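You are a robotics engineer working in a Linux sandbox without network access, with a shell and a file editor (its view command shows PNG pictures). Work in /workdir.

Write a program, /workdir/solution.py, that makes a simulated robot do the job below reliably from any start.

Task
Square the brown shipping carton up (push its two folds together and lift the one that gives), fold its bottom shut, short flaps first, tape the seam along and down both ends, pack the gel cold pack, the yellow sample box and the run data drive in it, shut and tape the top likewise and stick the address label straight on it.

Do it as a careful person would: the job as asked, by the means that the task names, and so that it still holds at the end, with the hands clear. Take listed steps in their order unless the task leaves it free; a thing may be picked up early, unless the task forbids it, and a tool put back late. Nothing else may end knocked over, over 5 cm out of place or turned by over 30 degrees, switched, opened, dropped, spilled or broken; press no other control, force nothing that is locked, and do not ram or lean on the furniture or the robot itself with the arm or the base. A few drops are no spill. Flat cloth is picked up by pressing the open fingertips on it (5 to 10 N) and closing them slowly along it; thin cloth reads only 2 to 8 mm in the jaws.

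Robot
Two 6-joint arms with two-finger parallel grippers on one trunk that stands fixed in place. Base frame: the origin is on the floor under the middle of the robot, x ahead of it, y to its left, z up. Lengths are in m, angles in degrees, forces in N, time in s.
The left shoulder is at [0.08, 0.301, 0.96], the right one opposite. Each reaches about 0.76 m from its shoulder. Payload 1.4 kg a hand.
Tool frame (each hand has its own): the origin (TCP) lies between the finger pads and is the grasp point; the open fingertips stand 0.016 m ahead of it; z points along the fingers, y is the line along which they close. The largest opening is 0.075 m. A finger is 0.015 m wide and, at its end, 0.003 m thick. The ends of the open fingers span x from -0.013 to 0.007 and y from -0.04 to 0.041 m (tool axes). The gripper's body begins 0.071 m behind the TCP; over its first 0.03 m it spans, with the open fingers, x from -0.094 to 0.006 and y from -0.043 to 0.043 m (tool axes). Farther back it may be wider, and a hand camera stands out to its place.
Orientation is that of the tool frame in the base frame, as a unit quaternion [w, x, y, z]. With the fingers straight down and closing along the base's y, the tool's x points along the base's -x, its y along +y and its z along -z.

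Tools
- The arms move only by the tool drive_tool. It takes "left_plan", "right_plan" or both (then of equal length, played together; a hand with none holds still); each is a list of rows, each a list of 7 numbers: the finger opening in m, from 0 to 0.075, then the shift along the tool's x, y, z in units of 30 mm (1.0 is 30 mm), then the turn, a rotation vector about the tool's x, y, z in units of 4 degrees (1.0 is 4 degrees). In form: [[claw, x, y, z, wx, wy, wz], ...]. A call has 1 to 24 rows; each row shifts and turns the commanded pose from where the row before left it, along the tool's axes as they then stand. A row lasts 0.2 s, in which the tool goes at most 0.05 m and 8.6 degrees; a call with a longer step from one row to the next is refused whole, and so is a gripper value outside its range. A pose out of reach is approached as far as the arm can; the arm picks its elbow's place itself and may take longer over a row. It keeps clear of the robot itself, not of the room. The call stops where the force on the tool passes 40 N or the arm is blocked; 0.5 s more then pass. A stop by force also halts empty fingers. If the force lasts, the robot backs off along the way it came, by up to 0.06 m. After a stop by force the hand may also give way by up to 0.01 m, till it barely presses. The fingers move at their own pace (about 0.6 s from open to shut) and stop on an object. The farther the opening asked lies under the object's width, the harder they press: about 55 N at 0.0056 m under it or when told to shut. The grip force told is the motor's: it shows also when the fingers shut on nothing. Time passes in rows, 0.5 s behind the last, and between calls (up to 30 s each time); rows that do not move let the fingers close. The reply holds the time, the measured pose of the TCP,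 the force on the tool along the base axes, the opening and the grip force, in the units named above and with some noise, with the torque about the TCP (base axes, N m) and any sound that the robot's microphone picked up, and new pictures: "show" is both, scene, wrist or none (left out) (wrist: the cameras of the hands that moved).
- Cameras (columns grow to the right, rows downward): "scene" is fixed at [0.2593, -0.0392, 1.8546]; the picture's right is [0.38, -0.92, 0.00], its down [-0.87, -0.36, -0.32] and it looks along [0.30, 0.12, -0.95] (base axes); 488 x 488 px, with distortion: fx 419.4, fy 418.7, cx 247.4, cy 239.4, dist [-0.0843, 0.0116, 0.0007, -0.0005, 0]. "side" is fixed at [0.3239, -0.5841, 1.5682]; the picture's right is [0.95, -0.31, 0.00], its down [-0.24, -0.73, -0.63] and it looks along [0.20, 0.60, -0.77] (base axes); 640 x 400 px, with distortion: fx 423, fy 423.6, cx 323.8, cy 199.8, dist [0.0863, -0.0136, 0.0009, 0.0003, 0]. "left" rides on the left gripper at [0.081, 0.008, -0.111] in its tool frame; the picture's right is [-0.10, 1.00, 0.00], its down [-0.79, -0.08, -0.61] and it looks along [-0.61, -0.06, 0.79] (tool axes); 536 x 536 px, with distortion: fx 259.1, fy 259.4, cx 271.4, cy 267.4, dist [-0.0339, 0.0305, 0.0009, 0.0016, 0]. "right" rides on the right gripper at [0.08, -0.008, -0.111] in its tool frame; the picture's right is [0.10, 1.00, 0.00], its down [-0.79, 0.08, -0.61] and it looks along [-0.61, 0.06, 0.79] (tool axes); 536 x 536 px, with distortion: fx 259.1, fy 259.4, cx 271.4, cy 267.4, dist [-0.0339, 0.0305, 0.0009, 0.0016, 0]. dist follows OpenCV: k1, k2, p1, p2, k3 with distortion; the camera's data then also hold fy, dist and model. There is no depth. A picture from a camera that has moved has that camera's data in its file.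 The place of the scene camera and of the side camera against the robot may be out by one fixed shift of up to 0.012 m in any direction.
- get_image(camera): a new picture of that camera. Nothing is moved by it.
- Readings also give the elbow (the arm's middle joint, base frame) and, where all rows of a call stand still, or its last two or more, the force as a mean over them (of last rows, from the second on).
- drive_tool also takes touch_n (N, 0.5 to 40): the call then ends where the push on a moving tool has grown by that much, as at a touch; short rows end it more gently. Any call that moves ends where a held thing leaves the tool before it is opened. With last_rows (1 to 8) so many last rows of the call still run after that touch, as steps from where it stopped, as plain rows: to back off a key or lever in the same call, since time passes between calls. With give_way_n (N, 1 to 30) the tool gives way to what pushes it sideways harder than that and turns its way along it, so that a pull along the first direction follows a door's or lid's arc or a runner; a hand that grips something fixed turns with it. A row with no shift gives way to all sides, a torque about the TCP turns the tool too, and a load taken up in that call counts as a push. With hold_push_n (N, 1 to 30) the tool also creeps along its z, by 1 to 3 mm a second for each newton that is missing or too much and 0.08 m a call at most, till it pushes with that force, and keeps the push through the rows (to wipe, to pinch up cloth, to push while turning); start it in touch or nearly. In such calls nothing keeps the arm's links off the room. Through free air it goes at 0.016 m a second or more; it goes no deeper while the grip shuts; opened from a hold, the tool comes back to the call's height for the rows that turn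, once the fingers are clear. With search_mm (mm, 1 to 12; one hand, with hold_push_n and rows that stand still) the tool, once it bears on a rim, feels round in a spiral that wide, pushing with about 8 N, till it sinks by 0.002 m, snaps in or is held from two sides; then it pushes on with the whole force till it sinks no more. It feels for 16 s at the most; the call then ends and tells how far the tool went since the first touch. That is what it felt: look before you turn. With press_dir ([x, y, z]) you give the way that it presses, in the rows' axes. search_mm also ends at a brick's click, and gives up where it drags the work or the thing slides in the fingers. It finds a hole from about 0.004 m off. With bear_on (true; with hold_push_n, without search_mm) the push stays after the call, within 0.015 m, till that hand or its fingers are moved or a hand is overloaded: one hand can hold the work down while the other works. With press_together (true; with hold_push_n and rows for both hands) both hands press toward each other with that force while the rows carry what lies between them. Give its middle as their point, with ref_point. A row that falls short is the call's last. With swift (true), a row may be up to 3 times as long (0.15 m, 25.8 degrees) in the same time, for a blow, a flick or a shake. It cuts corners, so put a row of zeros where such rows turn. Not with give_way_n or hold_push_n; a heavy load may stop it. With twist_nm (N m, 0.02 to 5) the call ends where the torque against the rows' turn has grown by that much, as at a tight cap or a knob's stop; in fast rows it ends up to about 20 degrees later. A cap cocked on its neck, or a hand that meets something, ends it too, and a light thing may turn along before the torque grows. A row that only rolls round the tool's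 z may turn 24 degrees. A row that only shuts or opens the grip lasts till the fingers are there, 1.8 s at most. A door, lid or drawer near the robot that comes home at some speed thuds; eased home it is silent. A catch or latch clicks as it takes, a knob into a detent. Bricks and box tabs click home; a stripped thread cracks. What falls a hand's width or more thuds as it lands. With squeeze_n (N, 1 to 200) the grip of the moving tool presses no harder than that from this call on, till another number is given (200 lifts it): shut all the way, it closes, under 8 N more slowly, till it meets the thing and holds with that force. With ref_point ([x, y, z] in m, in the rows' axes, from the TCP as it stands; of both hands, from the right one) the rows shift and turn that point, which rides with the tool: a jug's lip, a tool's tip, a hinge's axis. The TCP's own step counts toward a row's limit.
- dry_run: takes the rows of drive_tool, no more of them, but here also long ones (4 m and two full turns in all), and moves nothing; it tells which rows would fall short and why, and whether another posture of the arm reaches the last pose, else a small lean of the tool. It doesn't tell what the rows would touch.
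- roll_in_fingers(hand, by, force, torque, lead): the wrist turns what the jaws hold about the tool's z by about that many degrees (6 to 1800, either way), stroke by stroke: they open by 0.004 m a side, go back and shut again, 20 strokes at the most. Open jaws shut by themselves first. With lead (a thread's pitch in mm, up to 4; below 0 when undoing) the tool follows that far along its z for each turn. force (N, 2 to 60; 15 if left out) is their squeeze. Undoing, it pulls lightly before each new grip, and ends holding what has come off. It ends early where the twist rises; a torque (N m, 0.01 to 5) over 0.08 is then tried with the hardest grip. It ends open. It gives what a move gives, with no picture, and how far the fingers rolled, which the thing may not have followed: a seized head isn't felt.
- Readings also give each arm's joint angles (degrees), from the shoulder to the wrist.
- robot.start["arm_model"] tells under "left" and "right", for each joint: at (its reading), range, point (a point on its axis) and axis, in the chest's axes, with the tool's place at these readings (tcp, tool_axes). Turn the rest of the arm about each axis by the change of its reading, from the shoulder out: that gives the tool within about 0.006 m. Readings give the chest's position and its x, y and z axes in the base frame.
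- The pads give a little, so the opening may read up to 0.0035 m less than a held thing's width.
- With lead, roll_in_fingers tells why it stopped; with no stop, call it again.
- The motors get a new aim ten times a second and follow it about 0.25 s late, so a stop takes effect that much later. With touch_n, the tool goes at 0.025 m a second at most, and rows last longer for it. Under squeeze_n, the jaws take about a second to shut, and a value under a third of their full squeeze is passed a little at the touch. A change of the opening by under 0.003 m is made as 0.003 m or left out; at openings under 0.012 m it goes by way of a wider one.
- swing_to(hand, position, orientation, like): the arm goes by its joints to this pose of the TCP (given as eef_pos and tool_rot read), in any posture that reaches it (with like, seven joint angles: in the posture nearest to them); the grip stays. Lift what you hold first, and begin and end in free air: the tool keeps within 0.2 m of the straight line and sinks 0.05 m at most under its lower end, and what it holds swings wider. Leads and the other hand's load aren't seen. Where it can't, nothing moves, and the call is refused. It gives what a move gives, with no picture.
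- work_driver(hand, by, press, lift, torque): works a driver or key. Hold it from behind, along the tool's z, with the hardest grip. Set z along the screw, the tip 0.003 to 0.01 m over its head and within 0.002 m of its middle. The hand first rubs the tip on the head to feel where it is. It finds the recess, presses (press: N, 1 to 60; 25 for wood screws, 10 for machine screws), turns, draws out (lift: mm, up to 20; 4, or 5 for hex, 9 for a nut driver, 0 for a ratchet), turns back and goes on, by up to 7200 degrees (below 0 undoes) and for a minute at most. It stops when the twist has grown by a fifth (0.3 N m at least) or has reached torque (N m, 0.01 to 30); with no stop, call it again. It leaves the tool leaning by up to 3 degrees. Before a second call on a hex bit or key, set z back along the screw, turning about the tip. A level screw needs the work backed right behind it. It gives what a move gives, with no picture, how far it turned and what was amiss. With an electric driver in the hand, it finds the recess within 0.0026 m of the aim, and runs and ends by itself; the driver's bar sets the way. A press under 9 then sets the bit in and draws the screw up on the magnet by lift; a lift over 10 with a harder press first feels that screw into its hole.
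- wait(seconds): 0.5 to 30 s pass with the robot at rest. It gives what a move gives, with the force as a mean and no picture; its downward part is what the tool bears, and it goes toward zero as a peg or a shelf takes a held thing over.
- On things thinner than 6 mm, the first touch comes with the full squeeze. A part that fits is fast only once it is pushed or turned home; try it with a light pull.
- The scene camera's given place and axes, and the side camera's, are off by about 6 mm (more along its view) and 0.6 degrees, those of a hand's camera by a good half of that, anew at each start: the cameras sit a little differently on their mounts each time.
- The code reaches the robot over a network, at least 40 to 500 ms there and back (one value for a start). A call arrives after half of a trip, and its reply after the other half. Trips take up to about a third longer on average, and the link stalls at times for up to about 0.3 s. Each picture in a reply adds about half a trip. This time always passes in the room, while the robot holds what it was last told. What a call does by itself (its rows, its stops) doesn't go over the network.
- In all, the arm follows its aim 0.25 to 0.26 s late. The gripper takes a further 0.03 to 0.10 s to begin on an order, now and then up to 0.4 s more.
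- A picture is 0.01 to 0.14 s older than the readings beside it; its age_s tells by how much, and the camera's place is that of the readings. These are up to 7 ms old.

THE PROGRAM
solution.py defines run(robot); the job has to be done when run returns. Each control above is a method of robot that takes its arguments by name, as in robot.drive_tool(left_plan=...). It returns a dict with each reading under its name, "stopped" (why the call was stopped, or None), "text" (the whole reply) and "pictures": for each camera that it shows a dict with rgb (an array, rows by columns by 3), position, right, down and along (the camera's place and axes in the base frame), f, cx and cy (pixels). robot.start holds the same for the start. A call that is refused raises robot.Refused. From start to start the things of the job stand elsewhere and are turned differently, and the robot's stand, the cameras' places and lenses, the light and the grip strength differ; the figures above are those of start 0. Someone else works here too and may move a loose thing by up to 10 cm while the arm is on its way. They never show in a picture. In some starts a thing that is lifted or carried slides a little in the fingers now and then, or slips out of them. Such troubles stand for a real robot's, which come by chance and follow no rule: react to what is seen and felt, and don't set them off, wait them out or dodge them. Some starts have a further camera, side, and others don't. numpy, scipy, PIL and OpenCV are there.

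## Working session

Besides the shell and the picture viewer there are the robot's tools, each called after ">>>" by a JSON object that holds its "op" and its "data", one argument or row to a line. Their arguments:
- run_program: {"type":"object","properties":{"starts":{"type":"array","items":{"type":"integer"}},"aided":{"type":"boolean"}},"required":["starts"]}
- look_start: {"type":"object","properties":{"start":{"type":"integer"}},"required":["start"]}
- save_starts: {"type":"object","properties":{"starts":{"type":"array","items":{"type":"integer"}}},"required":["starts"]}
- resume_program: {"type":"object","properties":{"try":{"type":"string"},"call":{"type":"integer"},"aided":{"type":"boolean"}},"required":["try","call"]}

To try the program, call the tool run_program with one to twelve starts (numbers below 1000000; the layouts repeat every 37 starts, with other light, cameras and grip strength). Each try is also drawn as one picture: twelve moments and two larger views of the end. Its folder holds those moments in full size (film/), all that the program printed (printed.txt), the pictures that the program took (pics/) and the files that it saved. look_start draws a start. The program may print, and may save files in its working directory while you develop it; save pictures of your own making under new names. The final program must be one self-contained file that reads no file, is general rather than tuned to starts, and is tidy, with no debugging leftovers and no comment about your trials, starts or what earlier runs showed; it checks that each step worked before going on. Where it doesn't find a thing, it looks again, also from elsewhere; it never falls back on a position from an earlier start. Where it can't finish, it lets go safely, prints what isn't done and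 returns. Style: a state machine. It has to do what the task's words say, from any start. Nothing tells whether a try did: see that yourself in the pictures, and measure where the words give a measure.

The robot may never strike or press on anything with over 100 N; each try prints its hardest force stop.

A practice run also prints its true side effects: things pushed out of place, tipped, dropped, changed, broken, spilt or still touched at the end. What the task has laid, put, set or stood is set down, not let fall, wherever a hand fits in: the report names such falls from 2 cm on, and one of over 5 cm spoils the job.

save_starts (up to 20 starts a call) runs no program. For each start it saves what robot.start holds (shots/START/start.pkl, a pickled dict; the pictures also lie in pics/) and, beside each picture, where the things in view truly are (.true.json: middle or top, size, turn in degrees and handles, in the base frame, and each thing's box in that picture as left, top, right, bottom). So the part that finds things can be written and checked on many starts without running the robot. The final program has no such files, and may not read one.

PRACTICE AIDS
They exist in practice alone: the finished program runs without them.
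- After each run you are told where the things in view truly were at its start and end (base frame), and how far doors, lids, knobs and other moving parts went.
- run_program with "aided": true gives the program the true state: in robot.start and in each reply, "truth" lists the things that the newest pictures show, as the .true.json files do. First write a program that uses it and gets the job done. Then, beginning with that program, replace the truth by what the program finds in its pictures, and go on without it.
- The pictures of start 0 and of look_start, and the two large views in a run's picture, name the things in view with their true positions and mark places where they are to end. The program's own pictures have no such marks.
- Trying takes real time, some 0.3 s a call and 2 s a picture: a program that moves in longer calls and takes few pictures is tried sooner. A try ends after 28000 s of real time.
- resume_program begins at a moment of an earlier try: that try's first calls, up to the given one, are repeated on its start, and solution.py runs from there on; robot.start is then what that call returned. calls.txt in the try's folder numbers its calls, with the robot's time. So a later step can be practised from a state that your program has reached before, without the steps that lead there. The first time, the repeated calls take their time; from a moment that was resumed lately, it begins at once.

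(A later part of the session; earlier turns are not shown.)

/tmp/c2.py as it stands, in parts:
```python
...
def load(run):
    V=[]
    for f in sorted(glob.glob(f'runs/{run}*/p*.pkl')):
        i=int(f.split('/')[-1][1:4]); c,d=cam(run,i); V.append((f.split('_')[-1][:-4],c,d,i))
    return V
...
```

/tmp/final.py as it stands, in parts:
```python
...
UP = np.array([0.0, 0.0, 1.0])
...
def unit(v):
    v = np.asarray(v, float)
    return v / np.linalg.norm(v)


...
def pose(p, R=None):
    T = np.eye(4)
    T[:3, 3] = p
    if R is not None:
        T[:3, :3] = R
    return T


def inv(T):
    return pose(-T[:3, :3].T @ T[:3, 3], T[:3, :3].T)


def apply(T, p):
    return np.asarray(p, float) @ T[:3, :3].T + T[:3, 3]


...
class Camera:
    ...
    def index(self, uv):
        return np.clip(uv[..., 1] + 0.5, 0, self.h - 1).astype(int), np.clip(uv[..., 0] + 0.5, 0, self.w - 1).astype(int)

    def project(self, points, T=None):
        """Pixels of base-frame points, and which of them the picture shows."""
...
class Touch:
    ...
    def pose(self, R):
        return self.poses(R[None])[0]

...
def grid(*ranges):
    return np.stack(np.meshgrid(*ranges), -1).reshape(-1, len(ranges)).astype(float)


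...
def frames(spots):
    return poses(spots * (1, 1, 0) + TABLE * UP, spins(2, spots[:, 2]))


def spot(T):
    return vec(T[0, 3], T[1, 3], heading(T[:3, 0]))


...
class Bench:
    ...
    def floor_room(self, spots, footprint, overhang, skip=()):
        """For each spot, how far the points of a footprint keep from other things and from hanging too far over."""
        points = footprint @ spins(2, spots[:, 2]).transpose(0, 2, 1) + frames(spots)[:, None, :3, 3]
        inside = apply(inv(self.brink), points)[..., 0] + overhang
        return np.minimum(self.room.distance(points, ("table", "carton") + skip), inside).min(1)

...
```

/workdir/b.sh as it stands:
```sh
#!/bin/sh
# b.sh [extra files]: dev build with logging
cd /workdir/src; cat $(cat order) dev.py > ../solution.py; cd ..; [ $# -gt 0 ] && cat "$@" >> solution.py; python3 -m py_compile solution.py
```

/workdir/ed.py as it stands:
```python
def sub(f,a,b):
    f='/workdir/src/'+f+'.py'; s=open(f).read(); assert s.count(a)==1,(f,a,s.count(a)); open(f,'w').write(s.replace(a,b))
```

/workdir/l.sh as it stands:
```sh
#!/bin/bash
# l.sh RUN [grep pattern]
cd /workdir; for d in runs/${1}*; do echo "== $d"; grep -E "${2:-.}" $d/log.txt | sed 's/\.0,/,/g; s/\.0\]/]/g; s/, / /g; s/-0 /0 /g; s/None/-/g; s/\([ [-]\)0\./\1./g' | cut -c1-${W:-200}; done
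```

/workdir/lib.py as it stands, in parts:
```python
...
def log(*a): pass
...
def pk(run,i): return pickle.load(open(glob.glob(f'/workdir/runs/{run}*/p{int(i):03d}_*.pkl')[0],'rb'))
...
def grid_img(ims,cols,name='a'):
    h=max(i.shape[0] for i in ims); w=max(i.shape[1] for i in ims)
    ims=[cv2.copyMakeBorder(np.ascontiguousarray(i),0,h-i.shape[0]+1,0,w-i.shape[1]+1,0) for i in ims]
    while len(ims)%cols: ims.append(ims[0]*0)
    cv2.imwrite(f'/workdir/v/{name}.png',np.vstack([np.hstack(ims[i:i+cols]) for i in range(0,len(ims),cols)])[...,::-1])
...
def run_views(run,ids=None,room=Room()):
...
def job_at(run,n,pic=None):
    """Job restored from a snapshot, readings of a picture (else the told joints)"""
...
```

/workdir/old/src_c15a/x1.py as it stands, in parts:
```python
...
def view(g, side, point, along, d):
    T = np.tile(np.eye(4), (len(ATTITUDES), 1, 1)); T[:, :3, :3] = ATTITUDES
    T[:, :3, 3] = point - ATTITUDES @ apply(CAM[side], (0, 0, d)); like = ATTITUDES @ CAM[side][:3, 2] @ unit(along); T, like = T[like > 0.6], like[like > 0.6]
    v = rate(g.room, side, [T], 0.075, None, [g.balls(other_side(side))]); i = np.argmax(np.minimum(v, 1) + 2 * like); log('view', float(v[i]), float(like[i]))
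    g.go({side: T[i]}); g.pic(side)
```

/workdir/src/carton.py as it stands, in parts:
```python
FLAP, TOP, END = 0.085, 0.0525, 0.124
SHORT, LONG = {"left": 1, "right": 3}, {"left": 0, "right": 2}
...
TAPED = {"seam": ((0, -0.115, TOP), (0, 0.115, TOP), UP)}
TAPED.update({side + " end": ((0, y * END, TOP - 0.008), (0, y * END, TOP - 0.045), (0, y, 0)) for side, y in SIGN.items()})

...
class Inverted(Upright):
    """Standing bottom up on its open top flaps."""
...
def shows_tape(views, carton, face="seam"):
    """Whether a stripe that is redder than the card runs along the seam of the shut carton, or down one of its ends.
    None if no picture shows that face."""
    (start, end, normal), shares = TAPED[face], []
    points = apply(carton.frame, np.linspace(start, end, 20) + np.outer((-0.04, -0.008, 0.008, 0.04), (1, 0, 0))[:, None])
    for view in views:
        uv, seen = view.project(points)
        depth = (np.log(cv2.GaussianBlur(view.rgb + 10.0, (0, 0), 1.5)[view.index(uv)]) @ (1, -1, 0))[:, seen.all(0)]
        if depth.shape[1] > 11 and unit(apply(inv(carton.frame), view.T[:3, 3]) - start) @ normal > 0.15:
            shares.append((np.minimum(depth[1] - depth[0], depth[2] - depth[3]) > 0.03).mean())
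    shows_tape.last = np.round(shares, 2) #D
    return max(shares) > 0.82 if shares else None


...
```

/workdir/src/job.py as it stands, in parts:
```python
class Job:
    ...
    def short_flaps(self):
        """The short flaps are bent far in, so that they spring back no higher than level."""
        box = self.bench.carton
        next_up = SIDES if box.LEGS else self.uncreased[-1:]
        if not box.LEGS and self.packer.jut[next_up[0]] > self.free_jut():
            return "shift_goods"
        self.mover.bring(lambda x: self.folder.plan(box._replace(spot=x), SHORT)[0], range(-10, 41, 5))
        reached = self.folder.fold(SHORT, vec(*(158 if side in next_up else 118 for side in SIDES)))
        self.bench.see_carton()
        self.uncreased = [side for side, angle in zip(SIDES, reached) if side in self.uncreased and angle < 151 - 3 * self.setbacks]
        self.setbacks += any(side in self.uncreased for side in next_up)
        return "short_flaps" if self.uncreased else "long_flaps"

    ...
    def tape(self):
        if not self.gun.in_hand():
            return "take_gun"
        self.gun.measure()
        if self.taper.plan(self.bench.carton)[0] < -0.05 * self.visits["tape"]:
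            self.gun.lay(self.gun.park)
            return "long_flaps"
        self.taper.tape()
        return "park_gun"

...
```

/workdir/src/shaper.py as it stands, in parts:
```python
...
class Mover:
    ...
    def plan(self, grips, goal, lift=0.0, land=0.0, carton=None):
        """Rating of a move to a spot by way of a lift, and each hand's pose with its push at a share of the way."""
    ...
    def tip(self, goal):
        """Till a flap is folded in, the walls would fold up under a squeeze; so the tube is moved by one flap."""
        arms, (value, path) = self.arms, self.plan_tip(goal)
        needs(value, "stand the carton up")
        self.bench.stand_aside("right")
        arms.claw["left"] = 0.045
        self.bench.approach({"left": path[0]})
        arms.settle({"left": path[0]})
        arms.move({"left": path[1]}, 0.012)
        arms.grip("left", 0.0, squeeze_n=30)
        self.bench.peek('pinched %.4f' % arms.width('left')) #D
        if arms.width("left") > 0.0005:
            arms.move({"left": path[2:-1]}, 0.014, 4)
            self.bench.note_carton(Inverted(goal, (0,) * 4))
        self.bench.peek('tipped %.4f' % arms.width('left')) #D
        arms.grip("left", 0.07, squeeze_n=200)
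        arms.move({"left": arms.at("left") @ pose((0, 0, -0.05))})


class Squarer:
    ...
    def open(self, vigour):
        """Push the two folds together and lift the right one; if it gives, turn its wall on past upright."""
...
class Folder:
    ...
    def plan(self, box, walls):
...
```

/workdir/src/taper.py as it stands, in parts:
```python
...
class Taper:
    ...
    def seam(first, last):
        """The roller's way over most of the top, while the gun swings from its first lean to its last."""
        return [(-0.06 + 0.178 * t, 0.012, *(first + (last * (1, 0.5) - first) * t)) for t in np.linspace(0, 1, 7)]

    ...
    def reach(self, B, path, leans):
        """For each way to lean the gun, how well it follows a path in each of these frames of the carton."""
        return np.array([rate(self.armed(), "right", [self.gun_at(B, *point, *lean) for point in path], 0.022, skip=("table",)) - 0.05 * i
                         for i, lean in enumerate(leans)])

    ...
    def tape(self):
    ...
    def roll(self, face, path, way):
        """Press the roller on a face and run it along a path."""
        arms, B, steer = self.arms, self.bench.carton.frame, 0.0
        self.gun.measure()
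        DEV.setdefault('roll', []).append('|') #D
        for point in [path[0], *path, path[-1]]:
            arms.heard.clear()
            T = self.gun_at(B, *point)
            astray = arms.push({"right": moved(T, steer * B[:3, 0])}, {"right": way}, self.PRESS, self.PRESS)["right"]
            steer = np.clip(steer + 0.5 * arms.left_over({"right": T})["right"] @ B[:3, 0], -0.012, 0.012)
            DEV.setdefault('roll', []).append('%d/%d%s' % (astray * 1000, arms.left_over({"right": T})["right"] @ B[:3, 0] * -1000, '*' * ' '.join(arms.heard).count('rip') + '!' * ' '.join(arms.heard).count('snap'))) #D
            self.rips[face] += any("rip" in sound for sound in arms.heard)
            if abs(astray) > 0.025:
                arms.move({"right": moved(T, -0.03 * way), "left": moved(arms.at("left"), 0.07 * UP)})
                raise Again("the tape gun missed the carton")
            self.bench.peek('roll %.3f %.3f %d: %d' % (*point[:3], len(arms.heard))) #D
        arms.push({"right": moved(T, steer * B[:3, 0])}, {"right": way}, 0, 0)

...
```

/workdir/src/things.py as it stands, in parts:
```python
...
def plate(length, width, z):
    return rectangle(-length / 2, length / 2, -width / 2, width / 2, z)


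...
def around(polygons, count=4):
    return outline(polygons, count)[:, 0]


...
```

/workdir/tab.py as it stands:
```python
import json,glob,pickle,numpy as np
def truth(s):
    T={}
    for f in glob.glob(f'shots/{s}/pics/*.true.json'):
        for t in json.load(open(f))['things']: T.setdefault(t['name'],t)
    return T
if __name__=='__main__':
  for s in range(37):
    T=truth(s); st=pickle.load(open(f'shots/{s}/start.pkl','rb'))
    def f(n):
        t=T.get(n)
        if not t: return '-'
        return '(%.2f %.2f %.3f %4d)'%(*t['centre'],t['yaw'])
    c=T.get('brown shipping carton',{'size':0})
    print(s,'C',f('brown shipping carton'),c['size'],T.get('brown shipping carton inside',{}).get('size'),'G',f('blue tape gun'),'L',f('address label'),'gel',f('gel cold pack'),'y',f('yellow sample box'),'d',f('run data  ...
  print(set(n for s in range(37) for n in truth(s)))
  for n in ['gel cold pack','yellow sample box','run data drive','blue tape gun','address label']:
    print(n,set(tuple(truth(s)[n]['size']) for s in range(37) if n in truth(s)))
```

View /workdir/v/a.png

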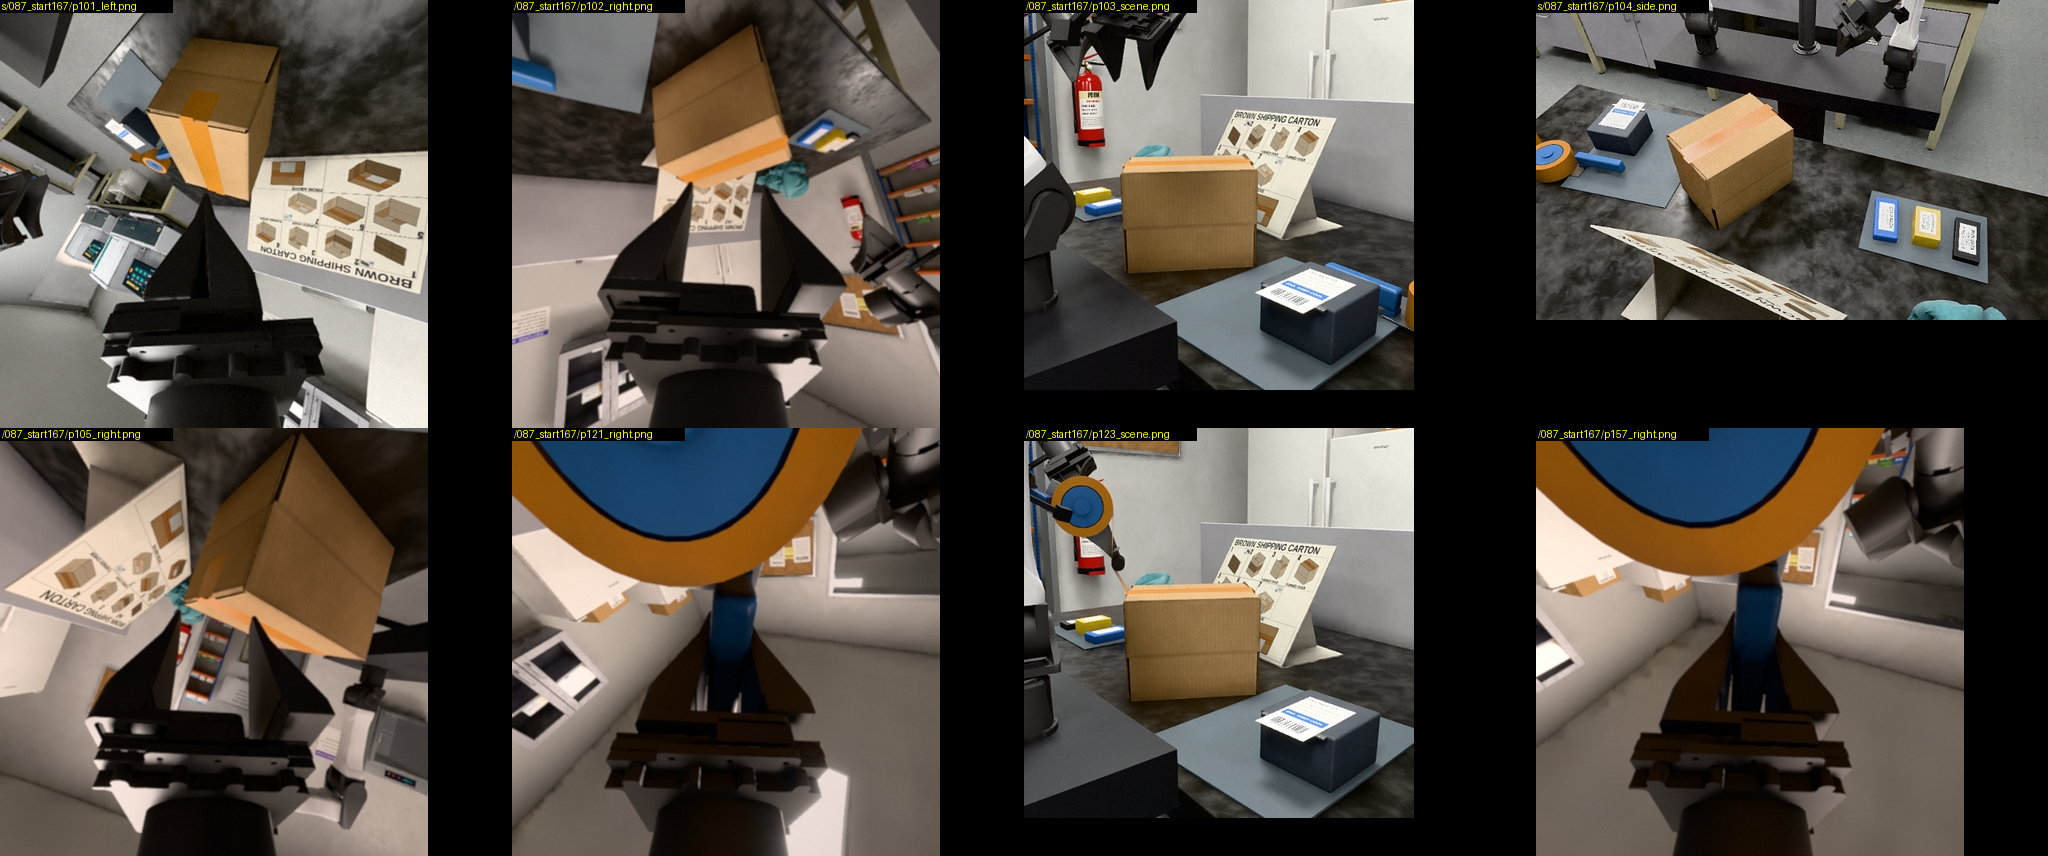

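```bash
cd /workdir && grep -h rips runs/087_start161/log.txt runs/087_start165/log.txt | cut -c1-330; W=120 ./l.sh 087 'rips' | grep -v == | cut -d'|' -f2 | tr '\n' ';'; grep -n "^def " lib.py; cat > /tmp/t.py <<'E'
from lib import *
import inspect
print(inspect.getsource(run_views)); print(inspect.getsource(job_at))
E
./p /tmp/t.py
```

```text
rips {'right end': 2, 'seam': 10, 'left end': 3} | -6/-4 -13/0 -15/1* -15/2* -15/2 | -22/0* -48/-1! | -1/-2 -1/1 -2/0* -3/0* -2/1 | -2/0* -3/2 -3/3* -3/1* -3/1 | -2/1* -3/2 -2/0* -1/0* -1/-1** -2/0* -2/0* -3/-1* -4/0 | -7/-7* -10/3 -9/6* -8/1* -8/1 [-30.0, 0.0] [60.0, 0.0]
rips {'right end': 3, 'seam': 9, 'left end': 3} | -3/0* -3/3 -4/0*! -4/0* -3/0 | -4/2* -5/2 -4/3* -4/1* -4/1 | -3/2 -3/3 -3/0* -3/0* -2/-2* -3/0* -2/1* -3/-1* -3/0 | -3/-2* -4/3 -4/3* -3/0**! -4/0 [-30.0, 0.0] [54.0, 12.0]
rips {'right end': 2, 'seam': 8, 'left end': 3} | -4/-4 -5/0 -5/0* -6/0* -6/0 | -1/0* -2/2 -1/6 -1/0* -1/0 | 0/-2 -1/0 0/2** 0/-1* 0/-2* 0/2* 0/0* 0/0** 0/0 | -4/-5* -5/1 -5/4* -5/2* -5/1 [-30.0, 0.0] [54.0, 0.0]
rips {'right end': 3, 'seam': 8, 'left end': 3} | 0/-3* -1/2 -1/0*! -1/1* -2/1 | -2/-1* -2/0 -1/3* -1/1* -2/0 | -1/0 -1/1 0/0* 0/-2* 0/0* 0/0* 0/2** -2/3* -30/-10 | -1/-4* -1/1 -2/0*! -2/1* -1/1 | -1/0* -2/0 -1/2 -1/1* -1/0 | -2/0 -1/0 0/0* 0/-1* 0/0* 0/0* -1/2* 0/2* 0/1 | -4/-5* -6/2 -5/4* -4/1**! -5/0 [-30.0, 0.0] [54.0, 6.0]
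 -1/-1 -3/0 -3/0* -4/0* -3/0 ; -2/0* -2/1 -3/0*! -3/0* -3/1 ; -1/-2 -1/0 -1/0* -1/0* -1/0 ; -3/-5 -4/0 -4/0* -5/0* -5/0 ; 0/-4* 0/-2 -1/0*! -1/1* -1/1 ; 0/-2 0/0 0/1* 0/1* 0/1 ; -1/-4* -1/0 -2/1*! -1/0* -1/0 ; -6/-4 -13/0 -15/1* -15/2* -15/2 ; -3/0* -3/3 -4/0*! -4/0* -3/0 ; -4/-1 -4/0 -5/0* -5/0* -5/0 ; -3/0* -3/1 -3/1*! -3/0* -4/0 ; -4/-4 -5/0 -5/0* -6/0* -6/0 ; 0/-3* -1/2 -1/0*! -1/1* -2/1 ; -2/-3 -2/0* -2/1* -3/1* -3/1 ; 0/-3* 0/0*! 0/0*! 0/0* 0/0 ; -4/-4 -5/-2 -6/0* -5/0* -5/0 ; -4/-3 -6/0 -6/1* -7/0* -8/0 ;2:def log(*a): pass
6:def pk(run,i): return pickle.load(open(glob.glob(f'/workdir/runs/{run}*/p{int(i):03d}_*.pkl')[0],'rb'))
8:def start(s): return pickle.load(open(f'/workdir/shots/{s}/start.pkl','rb'))
9:def grid_img(ims,cols,name='a'):
14:def tag(im,t): im=np.ascontiguousarray(im); cv2.putText(im,str(t),(3,14),0,.5,(255,255,0),1); return im
15:def cam(run,i):
17:def cuboid(T,size):
20:def draw(im,c,segs,col=(255,0,0),k=1,T=None):
26:def flat_frame(T):
31:def gun_frame(T):
33:def sample(c,P,image=None):
35:def start_views(s,names=('scene','side'),room=Room()):
43:def polys(im,c,P,col=(255,0,0),k=1,T=None): return draw(im,c,[(p[i-1],p[i]) for p in P for i in range(len(p))],col,k,T)
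44:def true_spot(T,n):
48:def run_views(run,ids=None,room=Room()):
59:def bare_eyes(names=('scene','side')):
61:def tri(V,px):
65:def why(room,side,T,op=0,other=None,skip=(),touch=('carton','table')):
75:def job_at(run,n,pic=None):
85:def sees(run):
92:def bare_views(run,ids,room=Room()):
def run_views(run,ids=None,room=Room()):
    V=[]
    for f in sorted(glob.glob(f'/workdir/runs/{run}/p[0-9]*.pkl') or glob.glob(f'/workdir/runs/{run}_*/p[0-9]*.pkl')):
        i=int(f.split('/')[-1][1:4]); n=f.split('_')[-1][:-4]
        if ids is not None and i not in ids: continue
        d=pickle.load(open(f,'rb')); d['rgb']=cv2.imread(f[:-3]+'png')[...,::-1].copy(); q=both(lambda k:ik(k,read_pose(d['r'],k),AS_READ)[0])
        c=Camera(d,n,q.get(n)); c.i=i; c.d=d
        if 'faults' in d: FAULTS.update(d['faults']); c.T=c.place(d['mount'][n]); room.load=d['load']
        for k in SIDES: b=room.balls(k,q[k],d['r'][k+'_grip_width']); c.hide(b[0][0],b[1]+(.001 if k==n else .006))
        V.append(c)
    return V

def job_at(run,n,pic=None):
    """Job restored from a snapshot, readings of a picture (else the told joints)"""
    class R: start=start(0)
    job=Job(R); d,f,_=pickle.load(open(sorted(glob.glob(f'/workdir/runs/{run}*/s{n:04d}_*.pk'),key=os.path.getmtime)[-1],'rb')); FAULTS.update(f)
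    P=dict(job=job,bench=job.bench,arms=job.arms,room=job.bench.room,eyes=job.bench.eyes,**{k:v for k,v in vars(job).items() if k in('gun','packer','labeller','taper')})
    for m,o in P.items():
        for k,v in d.get(m,{}).items(): setattr(o,k,globals()[v[1]](*v[2]) if isinstance(v,tuple) and len(v)==3 and isinstance(v[0],str) else v)
    a=job.arms; a.reply=pk(run,pic)['r'] if pic else {**a.reply,**{k+'_joint angles':np.insert(a.told[k],2,0) for k in SIDES},**{k+'_grip_width':a.claw[k] for k in SIDES}}
    return job
```

```bash
cd /workdir && cat > /tmp/t.py <<'E'
from lib import *
job=job_at('087_start167',310); c=job.bench.carton; ims=[]
for v,face in zip(run_views('087_start167',[101,104,105]),('left end','right end','right end')):
    start,end,normal=TAPED[face]
    X,Z=np.meshgrid(np.linspace(-.09,.09,540),np.linspace(TOP+.02,TOP-.1,360))
    P=apply(c.frame,np.stack([X,X*0+start[1],Z],-1)); uv,_=v.project(P); im=cv2.remap(v.rgb,uv[...,0].astype('f4'),uv[...,1].astype('f4'),1)
    for x in (-.04,-.008,.008,.04):
        for z in (.008,.045): cv2.circle(im,(int((x+.09)*3000),int((z+.02)*3000)),2,(0,255,0))
    ims.append(np.clip(im*1.5,0,255).astype('u1'))
    points = apply(c.frame, np.linspace(start, end, 20) + np.outer((-0.04, -0.008, 0.008, 0.04), (1, 0, 0))[:, None]); uv,seen=v.project(points)
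    d=(np.log(cv2.GaussianBlur(v.rgb + 10.0, (0, 0), 1.5)[v.index(uv)]) @ (1, -1, 0)); print(((d[1]-d[0])*100).round().astype(int),((d[2]-d[3])*100).round().astype(int),seen.all(0).sum())
grid_img(ims,3)
E
./p /tmp/t.py
```

```text
[18 18 18 18 18 17 16 16 17 17 18 17 18 17 17 17 16 16 16 16] [19 18 18 17 17 17 17 17 17 17 17 18 18 19 19 18 17 16 15 15] 20
[-3 -1 -3 -5 -1  4  4  7  7  8  8  8  8  7  6  7  7  7  8  7] [-1  1  1  3  6  9  9 10  9  8  8  8  8  7  8  9  9  9  9 10] 20
[ 7  6  5  5  5  5  5  5  6  6  7  7  8  8  9  9  9  9 10 11] [4 2 3 3 3 3 2 3 2 2 2 3 3 4 5 5 6 6 7 8] 20
```

View /workdir/v/a.png

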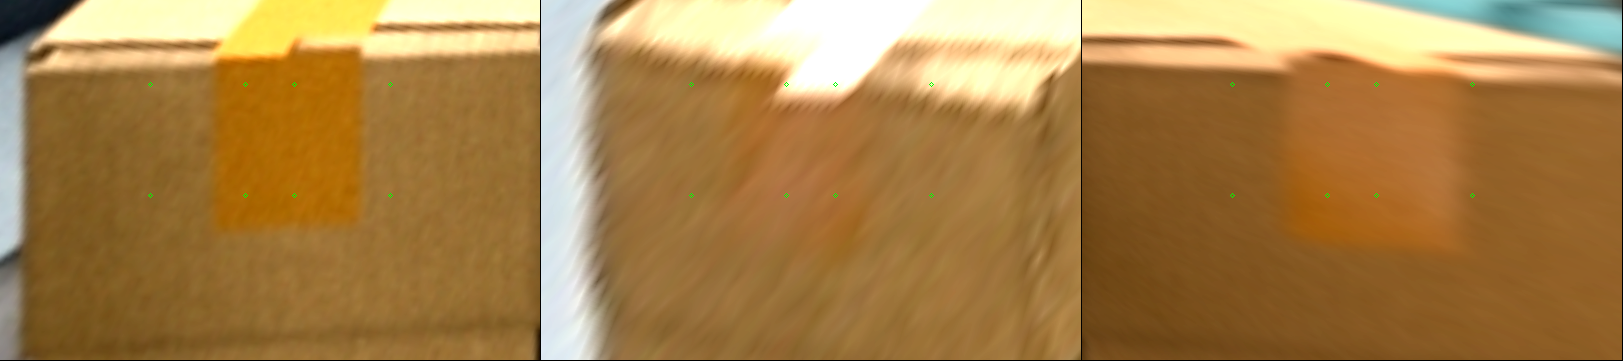

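```bash
cd /workdir && sed -n 85,100p lib.py; cat > /tmp/t.py <<'E'
from lib import *
import re
out=[]
for d in sorted(glob.glob('runs/08[017]_*')):
    run=d[5:]; L=open(d+'/log.txt').read().split('\n'); taped={'Inverted':0,'Upright':0}; last=None
    for k,l in enumerate(L):
        if l.startswith('STATE'): st=l.split()[1]
        if l.startswith('rips') or 'missed' in l: taped[last]=1 if l.startswith('rips') else 2
        m=re.match(r'SEE p(\d+) (Inverted|Upright) (\[.*?\]) (\[.*?\]) ([\d.]+)',l)
        if not m: continue
        last=m[2]
        if float(m[5])<.65 or not ((st=='long_flaps' and not taped[last]) or st=='park_gun'): continue
        c=globals()[m[2]](np.array(eval(m[3])),eval(m[4])); p=int(m[1]); n=4 if glob.glob(d+'/p*_side.png') else 3
        ids=list(range(p-n+1,p+1))
        if st=='park_gun': ids+=[i for i in (p+1,p+2) if glob.glob(d+'/p%03d_*.pkl'%i) and pk(run,i)['state']=='park_gun']
        V=run_views(run,ids)
        for face,(a,b,normal) in TAPED.items():
            if face=='seam' and st!='park_gun': continue
            pts=apply(c.frame,np.linspace(a,b,20)+np.outer((-.05,-.04,-.008,0,.008,.04,.05),(1,0,0))[:,None]); S=[]
            for v in V:
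                uv,seen=v.project(pts)
                if seen.all(0).sum()>11 and unit(apply(inv(c.frame),v.T[:3,3])-a)@normal>.15: S.append((cv2.GaussianBlur(v.rgb+10.,(0,0),1.5)[v.index(uv)],seen.all(0)))
            if S: out.append((run,p,face,st=='park_gun',S))
pickle.dump(out,open('/tmp/tape.pk','wb')); print(len(out))
E
./p /tmp/t.py; cat > /tmp/t2.py <<'E'
from lib import *
out=pickle.load(open('/tmp/tape.pk','rb'))
def ev(f,name):
    for kind in ('end','seam'):
        r={True:[],False:[]}
        for run,p,face,pos,S in out:
            if kind in face: r[pos].append((round(float(max(f(c,s,kind) for c,s in S)),3),run[:3]+run[9:],p))
        print(name,kind,'pos',len(r[True]),sorted(r[True])[:5],'neg',len(r[False]),sorted(r[False])[-4:])
def mk(feat,ref,skip):
    def f(c,s,kind):
        d=feat(c); v=np.minimum(d[2]-d[ref],d[4]-d[6-ref]); s=s.copy(); s[:skip*(kind=='end')]=False
        return np.quantile(v[s],.18)
    return f
lg=lambda c:np.log(c)@(1,-1,0)
lin=lambda c:(c@(1,-1,0))/c[...,1].mean(0)
ev(mk(lg,1,0),'now'); ev(mk(lg,0,4),'log'); ev(mk(lin,0,4),'lin')
E
./p /tmp/t2.py
```

```text
def sees(run):
    """(last picture id, carton, share, truth text) of the last fit for each look"""
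    o={}
    for l in open(glob.glob(f'/workdir/runs/{run}*/log.txt')[0]):
        m=re.match(r'SEE p(\d+) (\w+) (\[.*?\]) (\[.*?\]) ([\d.]+) \|(.*)',l)
        if m: o[int(m[1])]=(int(m[1]),globals()[m[2]](np.array(eval(m[3])),eval(m[4])),float(m[5]),m[6])
    return list(o.values())
def bare_views(run,ids,room=Room()):
    V=run_views(run,ids)
    for v in V:
        v.clear[:]=True; r=v.d['r']
        for k in SIDES: b=room.balls(k,ik(k,read_pose(r,k),AS_READ)[0],r[k+'_grip_width']); v.hide(b[0][0],b[1]+(.001 if k==v.name else .006))
    return V
379
now end pos 118 [(-0.008, '08094', 122), (-0.005, '08094', 102), (-0.001, '080106', 112), (-0.001, '080106', 142), (0.023, '087167', 104)] neg 202 [(0.005, '087170', 240), (0.005, '087170', 272), (0.007, '081144', 205), (0.018, '087161', 187)]
now seam pos 59 [(-0.005, '080106', 112), (-0.0, '080106', 142), (0.122, '08185', 104), (0.125, '08085', 102), (0.13, '087150', 104)] neg 0 []
log end pos 118 [(-0.008, '080106', 112), (-0.006, '08094', 102), (-0.002, '08094', 122), (-0.001, '080106', 142), (0.048, '08174', 176)] neg 202 [(0.015, '087170', 256), (0.019, '08082', 219), (0.023, '087161', 187), (0.024, '08082', 211)]
log seam pos 59 [(-0.004, '080106', 112), (-0.001, '080106', 142), (0.122, '08185', 104), (0.125, '08085', 102), (0.135, '08185', 245)] neg 0 []
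lin end pos 118 [(-0.012, '080106', 112), (-0.012, '08094', 102), (-0.008, '08094', 122), (-0.006, '080106', 142), (0.107, '087156', 197)] neg 202 [(0.035, '087170', 224), (0.039, '08082', 219), (0.04, '087170', 352), (0.041, '087170', 328)]
lin seam pos 59 [(-0.006, '080106', 112), (-0.0, '080106', 142), (0.123, '08185', 104), (0.126, '08085', 102), (0.134, '08185', 245)] neg 0 []
```

```bash
cd /workdir && PYTHONPATH=. python3 - <<'E'
from ed import sub
sub('carton',"((0, y * END, TOP - 0.008), (0, y * END, TOP - 0.045)","((0, y * END, TOP - 0.016), (0, y * END, TOP - 0.045)")
sub('carton',"np.outer((-0.04, -0.008, 0.008, 0.04), (1, 0, 0))","np.outer((-0.05, -0.008, 0.008, 0.05), (1, 0, 0))")
sub('carton',"""        depth = (np.log(cv2.GaussianBlur(view.rgb + 10.0, (0, 0), 1.5)[view.index(uv)]) @ (1, -1, 0))[:, seen.all(0)]
        if depth.shape[1] > 11 and unit(apply(inv(carton.frame), view.T[:3, 3]) - start) @ normal > 0.15:
            shares.append((np.minimum(depth[1] - depth[0], depth[2] - depth[3]) > 0.03).mean())
""","""        if seen.all(0).sum() > 11 and unit(apply(inv(carton.frame), view.T[:3, 3]) - start) @ normal > 0.15:
            red, green, _ = cv2.GaussianBlur(view.rgb + 10.0, (0, 0), 1.5)[view.index(uv[:, seen.all(0)])].T
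            redness = np.array([np.log(red / green) / 0.025, (red - green) / green.mean(1, keepdims=True) / 0.06])
            shares.append((redness[..., 1:3] - redness[..., ::3] > 1).all((0, 2)).mean())
""")
sub('taper',"(-0.06 + 0.178 * t, 0.012,","(-0.06 + 0.173 * t, 0.012,")
sub('taper',"            if abs(astray) > 0.025:\n","            if abs(astray) > 0.025 and point is not path[-1]:\n")
E
cat > /tmp/t.py <<'E'
from lib import *
import re
o=[];q=[]
for d in sorted(glob.glob('runs/08[017]_*')):
    run=d[5:]; L=open(d+'/log.txt').read().split('\n')
    for k,l in enumerate(L):
        if l.startswith('STATE'): st=l.split()[1]
        m=re.match(r'SEE p(\d+) (Inverted|Upright) (\[.*?\]) (\[.*?\]) ([\d.]+)',l)
        if not m or float(m[5])<.65: continue
        p=int(m[1]); n=4 if glob.glob(d+'/p*_side.png') else 3; ids=list(range(p-n+1,p+1))
        if st=='turn_over' and m[2]=='Upright':
            shows_tape(run_views(run,ids),Inverted(np.array(eval(m[3])),(90,)*4)); o.append(max(shows_tape.last))
        if st=='park_gun':
            ids+=[i for i in (p+1,p+2) if glob.glob(d+'/p%03d_*.pkl'%i) and pk(run,i)['state']=='park_gun']; V=run_views(run,ids); c=globals()[m[2]](np.array(eval(m[3])),eval(m[4]))
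            q+=[(shows_tape(V,c,f),max(shows_tape.last,default=-1))[1] for f in TAPED]
print(np.sort(o)); print(np.sort(q)[:20])
E
./b.sh; ./p /tmp/t.py
```

```text
[0.   0.   0.   0.   0.   0.   0.   0.   0.   0.   0.   0.   0.   0.   0.   0.   0.   0.   0.   0.   0.   0.   0.   0.   0.   0.05]
[0.   0.   0.   0.15 0.25 0.7  1.   1.   1.   1.   1.   1.   1.   1.   1.   1.   1.   1.   1.   1.  ]
```

```bash
cd /workdir && W=200 ./l.sh 087_start170 | sed -n '/^upper/,$p' | grep -v "^glance\|^find\|^item" | cut -c1-150 | sed -n 12,60p; W=200 ./l.sh 087_start165 | sed -n '/STATE take_label/,$p' | cut -c1-170; tail -3 runs/087_start165/printed.txt; ls runs/087_start165 | grep -v "^p[0-9]\|^s[0-9]"
```

```text
STATE short_flaps #495 sim 721 real 1186 cpu 34
station [.4 .1 35] 1.348
rating fold the flaps 1.23
reached [159.017 115.672]
SEE p184 Upright [.396 .104 35.46] [0 87 3 65] .83 sk 1 | in [.395 .104 .748 35] tilt 90 wall 89 b [90 - 90 90] t [89 92 0 1]
STATE long_flaps #516 sim 743 real 1223 cpu 35
station [.4 .06 63] -1.699
rating move the carton .805
SEE p192 Upright [.401 .069 58.946] [2 88 1 89] .86 sk 0 | in [.4 .067 .748 58] tilt 90 wall 89 b [90 - - 90] t [88 92 0 1]
rating move the carton .801
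SEE p200 Upright [.401 .068 59.434] [2 89 1 96] .82 sk 0 | in [.4 .067 .748 58] tilt 90 wall 89 b [90 - 90 90] t [88 92 0 1]
rating move the carton .806
SEE p208 Upright [.401 .067 59.784] [2 89 2 96] .84 sk 0 | in [.4 .067 .748 58] tilt 90 wall 89 b [90 - 90 90] t [88 92 0 1]
rating move the carton .806
SEE p216 Upright [.401 .067 59.778] [2 89 2 96] .85 sk 0 | in [.4 .067 .748 58] tilt 90 wall 89 b [90 - 90 90] t [88 92 0 1]
rating fold the flaps 1.0
reached [87.489 87.813]
SEE p224 Upright [.4 .065 59.442] [48 89 49 97] .88 sk 0 | in [.4 .067 .748 58] tilt 90 wall 89 b [90 - - 90] t [88 92 46 48]
STATE long_flaps #615 sim 883 real 1501 cpu 46
station [.4 .06 63] -1.699
rating move the carton 1.0
SEE p232 Upright [.398 .066 60.453] [48 83 49 95] .87 sk 1 | in [.4 .067 .748 58] tilt 90 wall 89 b [90 90 - 90] t [88 92 46 48]
rating move the carton 1.0
SEE p240 Upright [.398 .064 60.774] [48 89 49 96] .87 sk 0 | in [.4 .067 .748 58] tilt 90 wall 89 b [90 - - 90] t [88 92 46 48]
rating move the carton 1.0
SEE p248 Upright [.398 .065 60.673] [48 85 49 95] .87 sk 1 | in [.4 .067 .748 58] tilt 90 wall 89 b [90 90 - 90] t [88 92 46 48]
rating move the carton 1.0
SEE p256 Upright [.398 .065 60.701] [47 89 49 95] .89 sk 0 | in [.4 .067 .748 58] tilt 90 wall 89 b [90 - - 90] t [88 92 46 48]
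STATE take_gun #691 sim 1005 real 1724 cpu 55
rating take the tape gun 1.0
gun shift [0 1 0] [0 0 0] .667
gun width .022
STATE tape #705 sim 1020 real 1751 cpu 56
gun shift [0 0 0] [0 -.4 -.1] .667
STATE long_flaps #713 sim 1029 real 1775 cpu 56
station [.4 .06 63] -1.699
rating move the carton 1.0
SEE p272 Upright [.401 .065 60.389] [48 86 49 97] .9 sk 0 | in [.4 .067 .748 58] tilt 90 wall 89 b [90 90 - 90] t [88 92 46 48]
rating move the carton 1.0
SEE p280 Upright [.399 .065 60.921] [47 83 49 95] .86 sk 1 | in [.4 .067 .748 58] tilt 90 wall 89 b [90 90 - 90] t [88 92 46 48]
rating move the carton 1.0
SEE p288 Upright [.399 .064 61.11] [47 89 49 95] .89 sk 0 | in [.4 .067 .748 58] tilt 90 wall 89 b [90 - - 90] t [88 92 46 48]
rating move the carton 1.0
SEE p296 Upright [.399 .065 61.105] [48 85 49 95] .87 sk 1 | in [.4 .067 .748 58] tilt 90 wall 89 b [90 90 - 90] t [88 92 46 48]
STATE take_gun #789 sim 1154 real 2008 cpu 67
rating take the tape gun 1.0
gun shift [0 -1 -0] [0 0 -0] .667
gun width .022
STATE tape #804 sim 1169 real 2032 cpu 67
STATE take_label #678 sim 1209 real 2173 cpu 46
station [.44 .01 45] .806
rating move the carton 1.0
glance carton p223 .939 .939
SEE p227 Upright [.44 .012 44.507] [87 85 86 85] .87 sk 2 | in [.429 -.039 .748 54] tilt 90 wall 88 b [90 90 90 90] t [91 93 90 90]
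find address label p230 [.385 -.424 .747] err [3 -4 -0] .75 1.0 True
rating take the label .623
glance address label p233 .611 .611
label pinched p234 [-3 2 83] yaw 1 tilt 4 tcp [-56 26 79] .009 [2 0 0] 0
label out p235 [-6 9 155] yaw 3 tilt 52 tcp [-56 24 184] .0 [-1 5 2] 0
STATE lay_label #715 sim 1271 real 2307 cpu 48
rating stick the label on .686
glance carton p238 .874 .873
label seen [0 .005 .585] .743 .9
label true p241 [-45 1 53] yaw 0 tilt 2 tcp [-73 -55 67] .012 [0 0 -1] 0
STATE stick_label #729 sim 1292 real 2370 cpu 48
label seen [0 .005 .941] .797 1.0
label true p244 [-45 1 52] yaw 0 tilt 0 tcp [-126 -64 65] .015 [2 2 -1] 0
STATE tidy #742 sim 1327 real 2460 cpu 49
find tape gun p247 [.54 -.406 -91.62] err [3 -2 0] .86 .78 True
rating take the tape gun 1.0
glance tape gun p250 .55 .545
gun width .022
find tape gun p253 [.338 -.305 11.616] err [1 -3 -0] .85 .95 True
gun back .001 -.002 .398 [.06300000101327896 .07500000298023224 .07100000232458115 .05299999937415123]
END done #770 real 2559
calls.txt
film
film.png
log.txt
pics
printed.txt
solution.py
```

View /workdir/runs/087_start165/film.png

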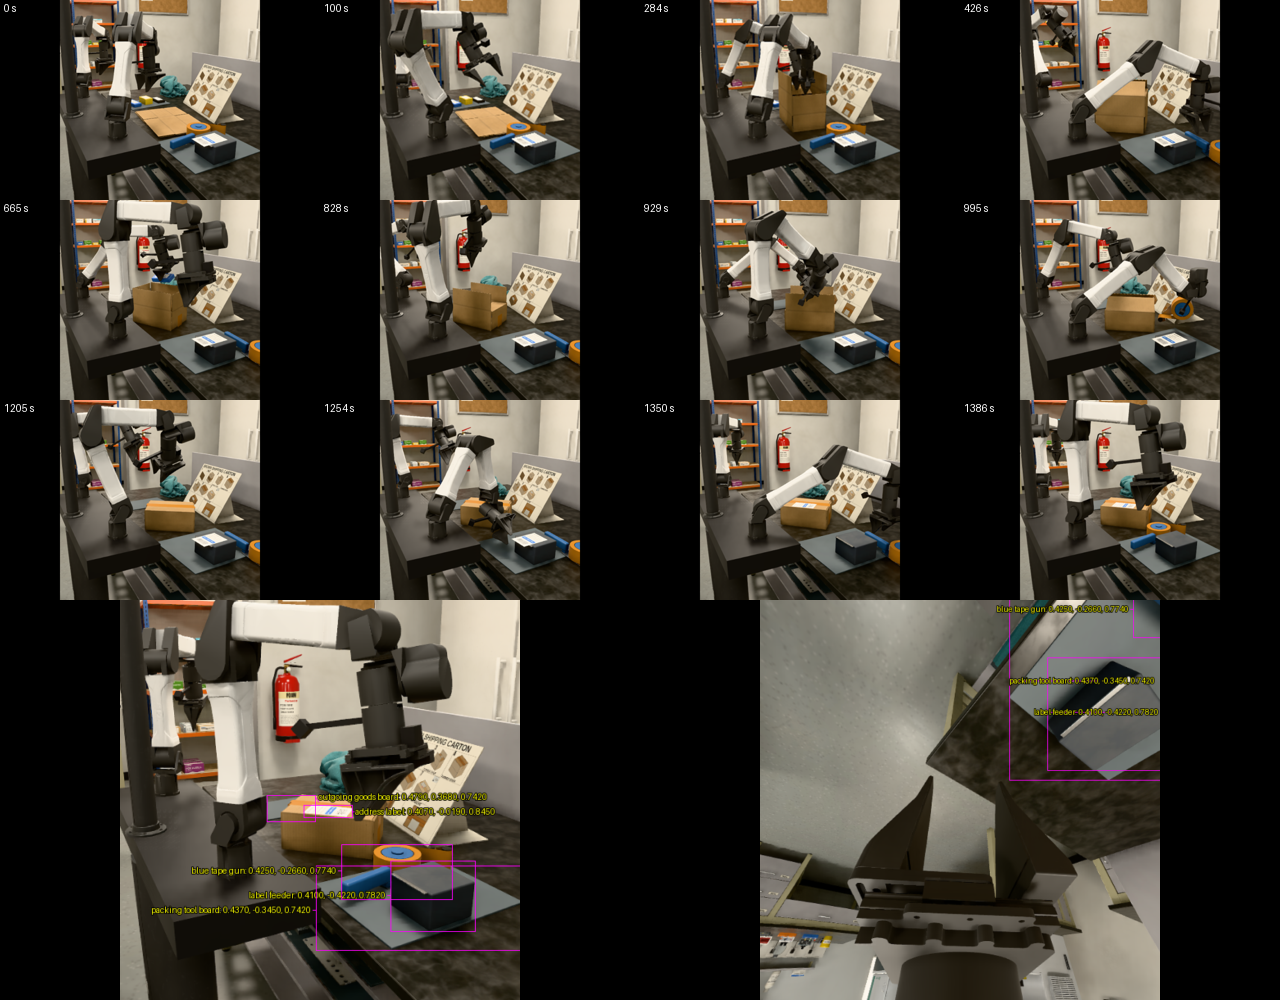

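```bash
cd /workdir && cat plan.py; cat > /tmp/t.py <<'E'
from lib import *
job=job_at('087_start170',516); b=job.bench; box=b.carton
print({k:spot(F).round(3) for k,F in b.places.items()}, spot(b.brink))
T=job.taper
for h in range(21,100,6):
    spots=grid(np.arange(0.30, 0.57, 0.01), np.arange(-0.2, 0.27, 0.01), [h])
    free = b.floor_room(spots, around(plate(0.185, 0.255, 0), 6), 0.035) / 0.015
    spots=spots[free>0]; free=free[free>0]
    B = frames(spots) @ pose(box.HEIGHT * UP)
    r,f=T.reach(B,T.RISE,T.FIRST).max(0),T.reach(B,T.FALL,T.LAST).max(0); v=np.min([r,f,free],0); i=v.argmax()
    print(h,spots[i],r[i].round(2),f[i].round(2),free[i].round(2),'plan',round(T.plan(box._replace(spot=spots[i]))[0],2), 'fold',round(job.folder.plan(box._replace(spot=spots[i]),LONG)[0],2), (v>0).sum())
E
./p /tmp/t.py; W=200 ./l.sh 087_start170 '^station|^park' | head -5; sed -n 1,80p src/room.py
```

```text
"""offline: all plans for a layout"""
exec(open('/workdir/lib.py').read())
import sys,time
from multiprocessing import Pool
L=pickle.load(open('/workdir/layouts.pkl','rb')); L[22]['leaflet']=vec(.565,.21,8); L[33]['leaflet']=vec(.625,.13,0); L[34]['leaflet']=vec(.62,.1,4)
def setup(i):
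    class R: start=start(0)
    job=Job(R); b=job.bench; b.room.drop('unseen'); l=L[i]
    for n in l:
        if n!='flat carton': b.note(n,on_table(l[n]))
    b.note('tool board',b.places['address label']); b.note('goods board',b.places['yellow sample box']); b.brink=on_table((l['address label'][0]-.18,0,0)); b.note_carton(Tube(np.array(l['flat carton']),(2,)))
    return job
def one(i):
    global log
    o=[]; job=setup(i); b=job.bench; t0=time.time(); f=lambda x:'%.2f %.2f %d'%tuple(x)
    def log(*a):
        if a[0] in('station','park'): o.append('%s(%s)=%.1f'%(a[0][0],f(a[1]),a[2]))
        if a[0]=='flat to': o.append('F(%s)=%.1f'%(f(a[2]-a[1]),a[3]))
    def convey(grips,goal,push,lift=0,land=0): o.append('%s%.1f'%('S' if abs(grips['left'][1][1])>.5 else 'L' if abs(grips['left'][1][0])>.5 else 'D',job.mover.plan(grips,goal,lift,land)[0]))
    def fold(w,e): b.note_carton(job.folder.folded(b.carton,w,e*.585)); o.append('|'); return e
    job.mover.convey=convey; b.see_carton=lambda *g:b.carton; job.folder.fold=fold
    job.squarer.make_room(); b.note_carton(job.squarer.opened(b.carton.spot)._replace(angles=(90,))); job.stand_up(); job.short_flaps(); job.long_flaps()
    o.append('g%.1f'%job.gun.ratings(b.places['tape gun'][None],NATURAL).max()); job.gun.find_park(); b.note('tape gun',job.gun.park); b.note_carton(b.carton._replace(angles=(90,)*4))
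    job.turn_over(); job.short_flaps(); job.long_flaps()
    return '%d '%i+' '.join(o).replace('0.','.').replace('1.0','1')+' %ds'%(time.time()-t0)
if __name__=='__main__':
    with Pool(2) as p:
        for r in p.imap(one,[int(a) for a in sys.argv[1:]] or range(37)): print(r,flush=True)
{'leaflet': array([0.543, 0.192, 6.19 ]), 'gel cold pack': array([  0.408,   0.658, -37.117]), 'yellow sample box': array([  0.344,   0.592, -41.363]), 'run data drive': array([  0.28 ,   0.525, -45.16 ]), 'tape gun': array([  0.521,  -0.154, -68.491]), 'address label': array([ 0.402, -0.3  ,  5.509]), 'tool board': array([ 0.402, -0.3  ,  5.509]), 'goods board': array([  0.344,   0.59 , -40.838])} [0.204 0.    6.75 ]
21 [ 0.32  0.06 21.  ] 0.83 -0.32 0.16 plan -3.72 fold 0.99 0
27 [ 0.37  0.07 27.  ] 1.0 0.22 0.27 plan -3.65 fold 1.0 25
33 [ 0.41  0.09 33.  ] 1.0 0.95 1.21 plan -3.84 fold 1.0 80
39 [ 0.4   0.09 39.  ] 1.0 0.9 1.28 plan -3.53 fold 1.0 102
45 [ 0.35  0.08 45.  ] 1.0 0.85 1.03 plan -3.74 fold 1.0 110
51 [ 0.37  0.08 51.  ] 1.0 0.85 1.11 plan -3.61 fold 1.0 82
57 [ 0.38  0.08 57.  ] 0.81 0.85 1.35 plan -3.0 fold 1.0 41
63 [ 0.38  0.06 63.  ] 0.51 0.5 0.33 plan -1.88 fold 1.0 7
69 [ 0.37  0.05 69.  ] -0.09 -0.45 0.06 plan -0.45 fold 1.0 0
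75 [ 0.33  0.2  75.  ] -0.0 -1.12 2.44 plan -2.56 fold 1.0 0
81 [ 0.36  0.07 81.  ] -1.11 -1.12 2.39 plan -1.19 fold 1.0 0
87 [ 0.33  0.08 87.  ] -0.03 -1.53 2.05 plan -1.57 fold 1.0 0
93 [ 0.33  0.03 93.  ] 0.1 -1.43 1.2 plan -1.57 fold 1.0 0
99 [ 0.33  0.06 99.  ] -0.07 -1.47 2.45 plan -1.48 fold 1.0 0
== runs/087_start170
station [.39 .1 20] .957
station [.37 .09 20] 1.877
station [.37 .06 78] .798
station [.37 .07 69] .85


# The balls at the square end of the gripper's body, whose corners stand out of them.
HEEL = slice(10, 12)


def hand_balls(opening):
    """Balls (x, y, z, radius in the tool frame) that fill the gripper; the first four are the fingers' ends."""
    y = opening / 2
    pairs = [(-0.003, y + 0.002, 0.008, 0.008), (-0.010, y + 0.002, -0.015, 0.014), (-0.008, y, -0.048, 0.016),
             (-0.05, y, -0.054, 0.021), (-0.018, 0.019, -0.090, 0.027), (-0.070, 0.019, -0.090, 0.027)]
    balls = [(x, s * side, z, r) for x, side, z, r in pairs for s in (1, -1)]
    return np.array(balls + [(-0.044, 0, -0.125, 0.036), (0.081, 0, -0.111, 0.021), (0.03, 0, -0.122, 0.014)])


def apart(some, others):
    """Least gap between two sets of balls, for each row of their centres."""
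    a, a_radii, b, b_radii = map(np.float32, (*some, *others))
    squares = (a * a).sum(2)[:, :, None] + (b * b).sum(2)[:, None] - 2 * a @ b.transpose(0, 2, 1)
    return (np.sqrt(np.abs(squares)) - (a_radii[:, None] + b_radii)).min((1, 2))


def shy(balls):
    """The robot keeps its arms some way from each other, but for the fingers' ends."""
    centres, radii = balls
    return centres, radii + np.r_[[0] * 4, [0.009] * 11, [0] * (len(radii) - 26), [0.015] * 11]


class Room:
    """What stands around the arms, as named blocks, and how far the arms keep from it."""

    def __init__(self):
        self.blocks = {}
        self.put("stand", pose((0.03, 0, 0.82)), (0.28, 0.88, 0.085))
        self.put("pole", pose((-0.07, 0, 1.4)), (0.07, 0.07, 1.0))
        self.load = {side: np.zeros((0, 4)) for side in SIDES}

    def put(self, name, T, size):
        self.blocks[name] = (np.float32(inv(T)[:3]), np.float32(size)[:, None] / 2)

    def drop(self, *prefixes):
        self.blocks = {name: b for name, b in self.blocks.items() if not name.startswith(prefixes)}

    def swap(self, prefix, blocks):
        self.drop(prefix)
        for i, (T, size) in enumerate(blocks):
            self.put("%s %d" % (prefix, i), T, size)

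    def empty_handed(self):
        """A copy to plan in, with nothing held."""
        room = Room()
        room.blocks = dict(self.blocks)
        return room

    def balls(self, side, Q, opening):
        shoulder, elbow, pitch, wrist, T, motor = arm_points(side, Q)
        hand = np.vstack([hand_balls(opening), self.load[side]])
        links = [motor, wrist, pitch] + [elbow + (pitch - elbow) * t for t in (0, 0.25, 0.5, 0.75)]
        links += [shoulder + (elbow - shoulder) * t for t in (0.72, 0.48, 0.24, 0)]
        centres = hand[:, :3] @ T[:, :3, :3].transpose(0, 2, 1) + T[:, None, :3, 3]
        radii = np.r_[hand[:, 3], 0.034, 0.043, 0.043, 0.05, 0.042, 0.036, 0.036, 0.04, 0.04, 0.04, 0.052]
        return np.concatenate([centres, np.stack(links, 1)], 1), radii

    def posed(self, side, T, opening=0.0):
        return self.balls(side, ik(side, T)[0], opening)

    def distance(self, points, skip=()):
        """Signed distance of points from the nearest block."""
        columns = np.ascontiguousarray(points.reshape(-1, 3).T, np.float32)
        least = np.ones(columns.shape[1], np.float32)
        for name, (back, half) in self.blocks.items():
            if not name.startswith(skip):
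                d = np.abs(back[:, :3] @ columns + back[:, 3:]) - half
                least = np.minimum(least, np.sqrt((np.maximum(d, 0) ** 2).sum(0)) + np.minimum(d.max(0), 0))
        return least.reshape(points.shape[:-1])

    def clearance(self, side, Q, opening, other=None, skip=(), touch=()):
        """Least gap for each row of joint angles; only the fingers' ends may meet the blocks in touch."""
        centres, radii = self.balls(side, Q, opening)
        gap = self.distance(centres, skip) - radii
```

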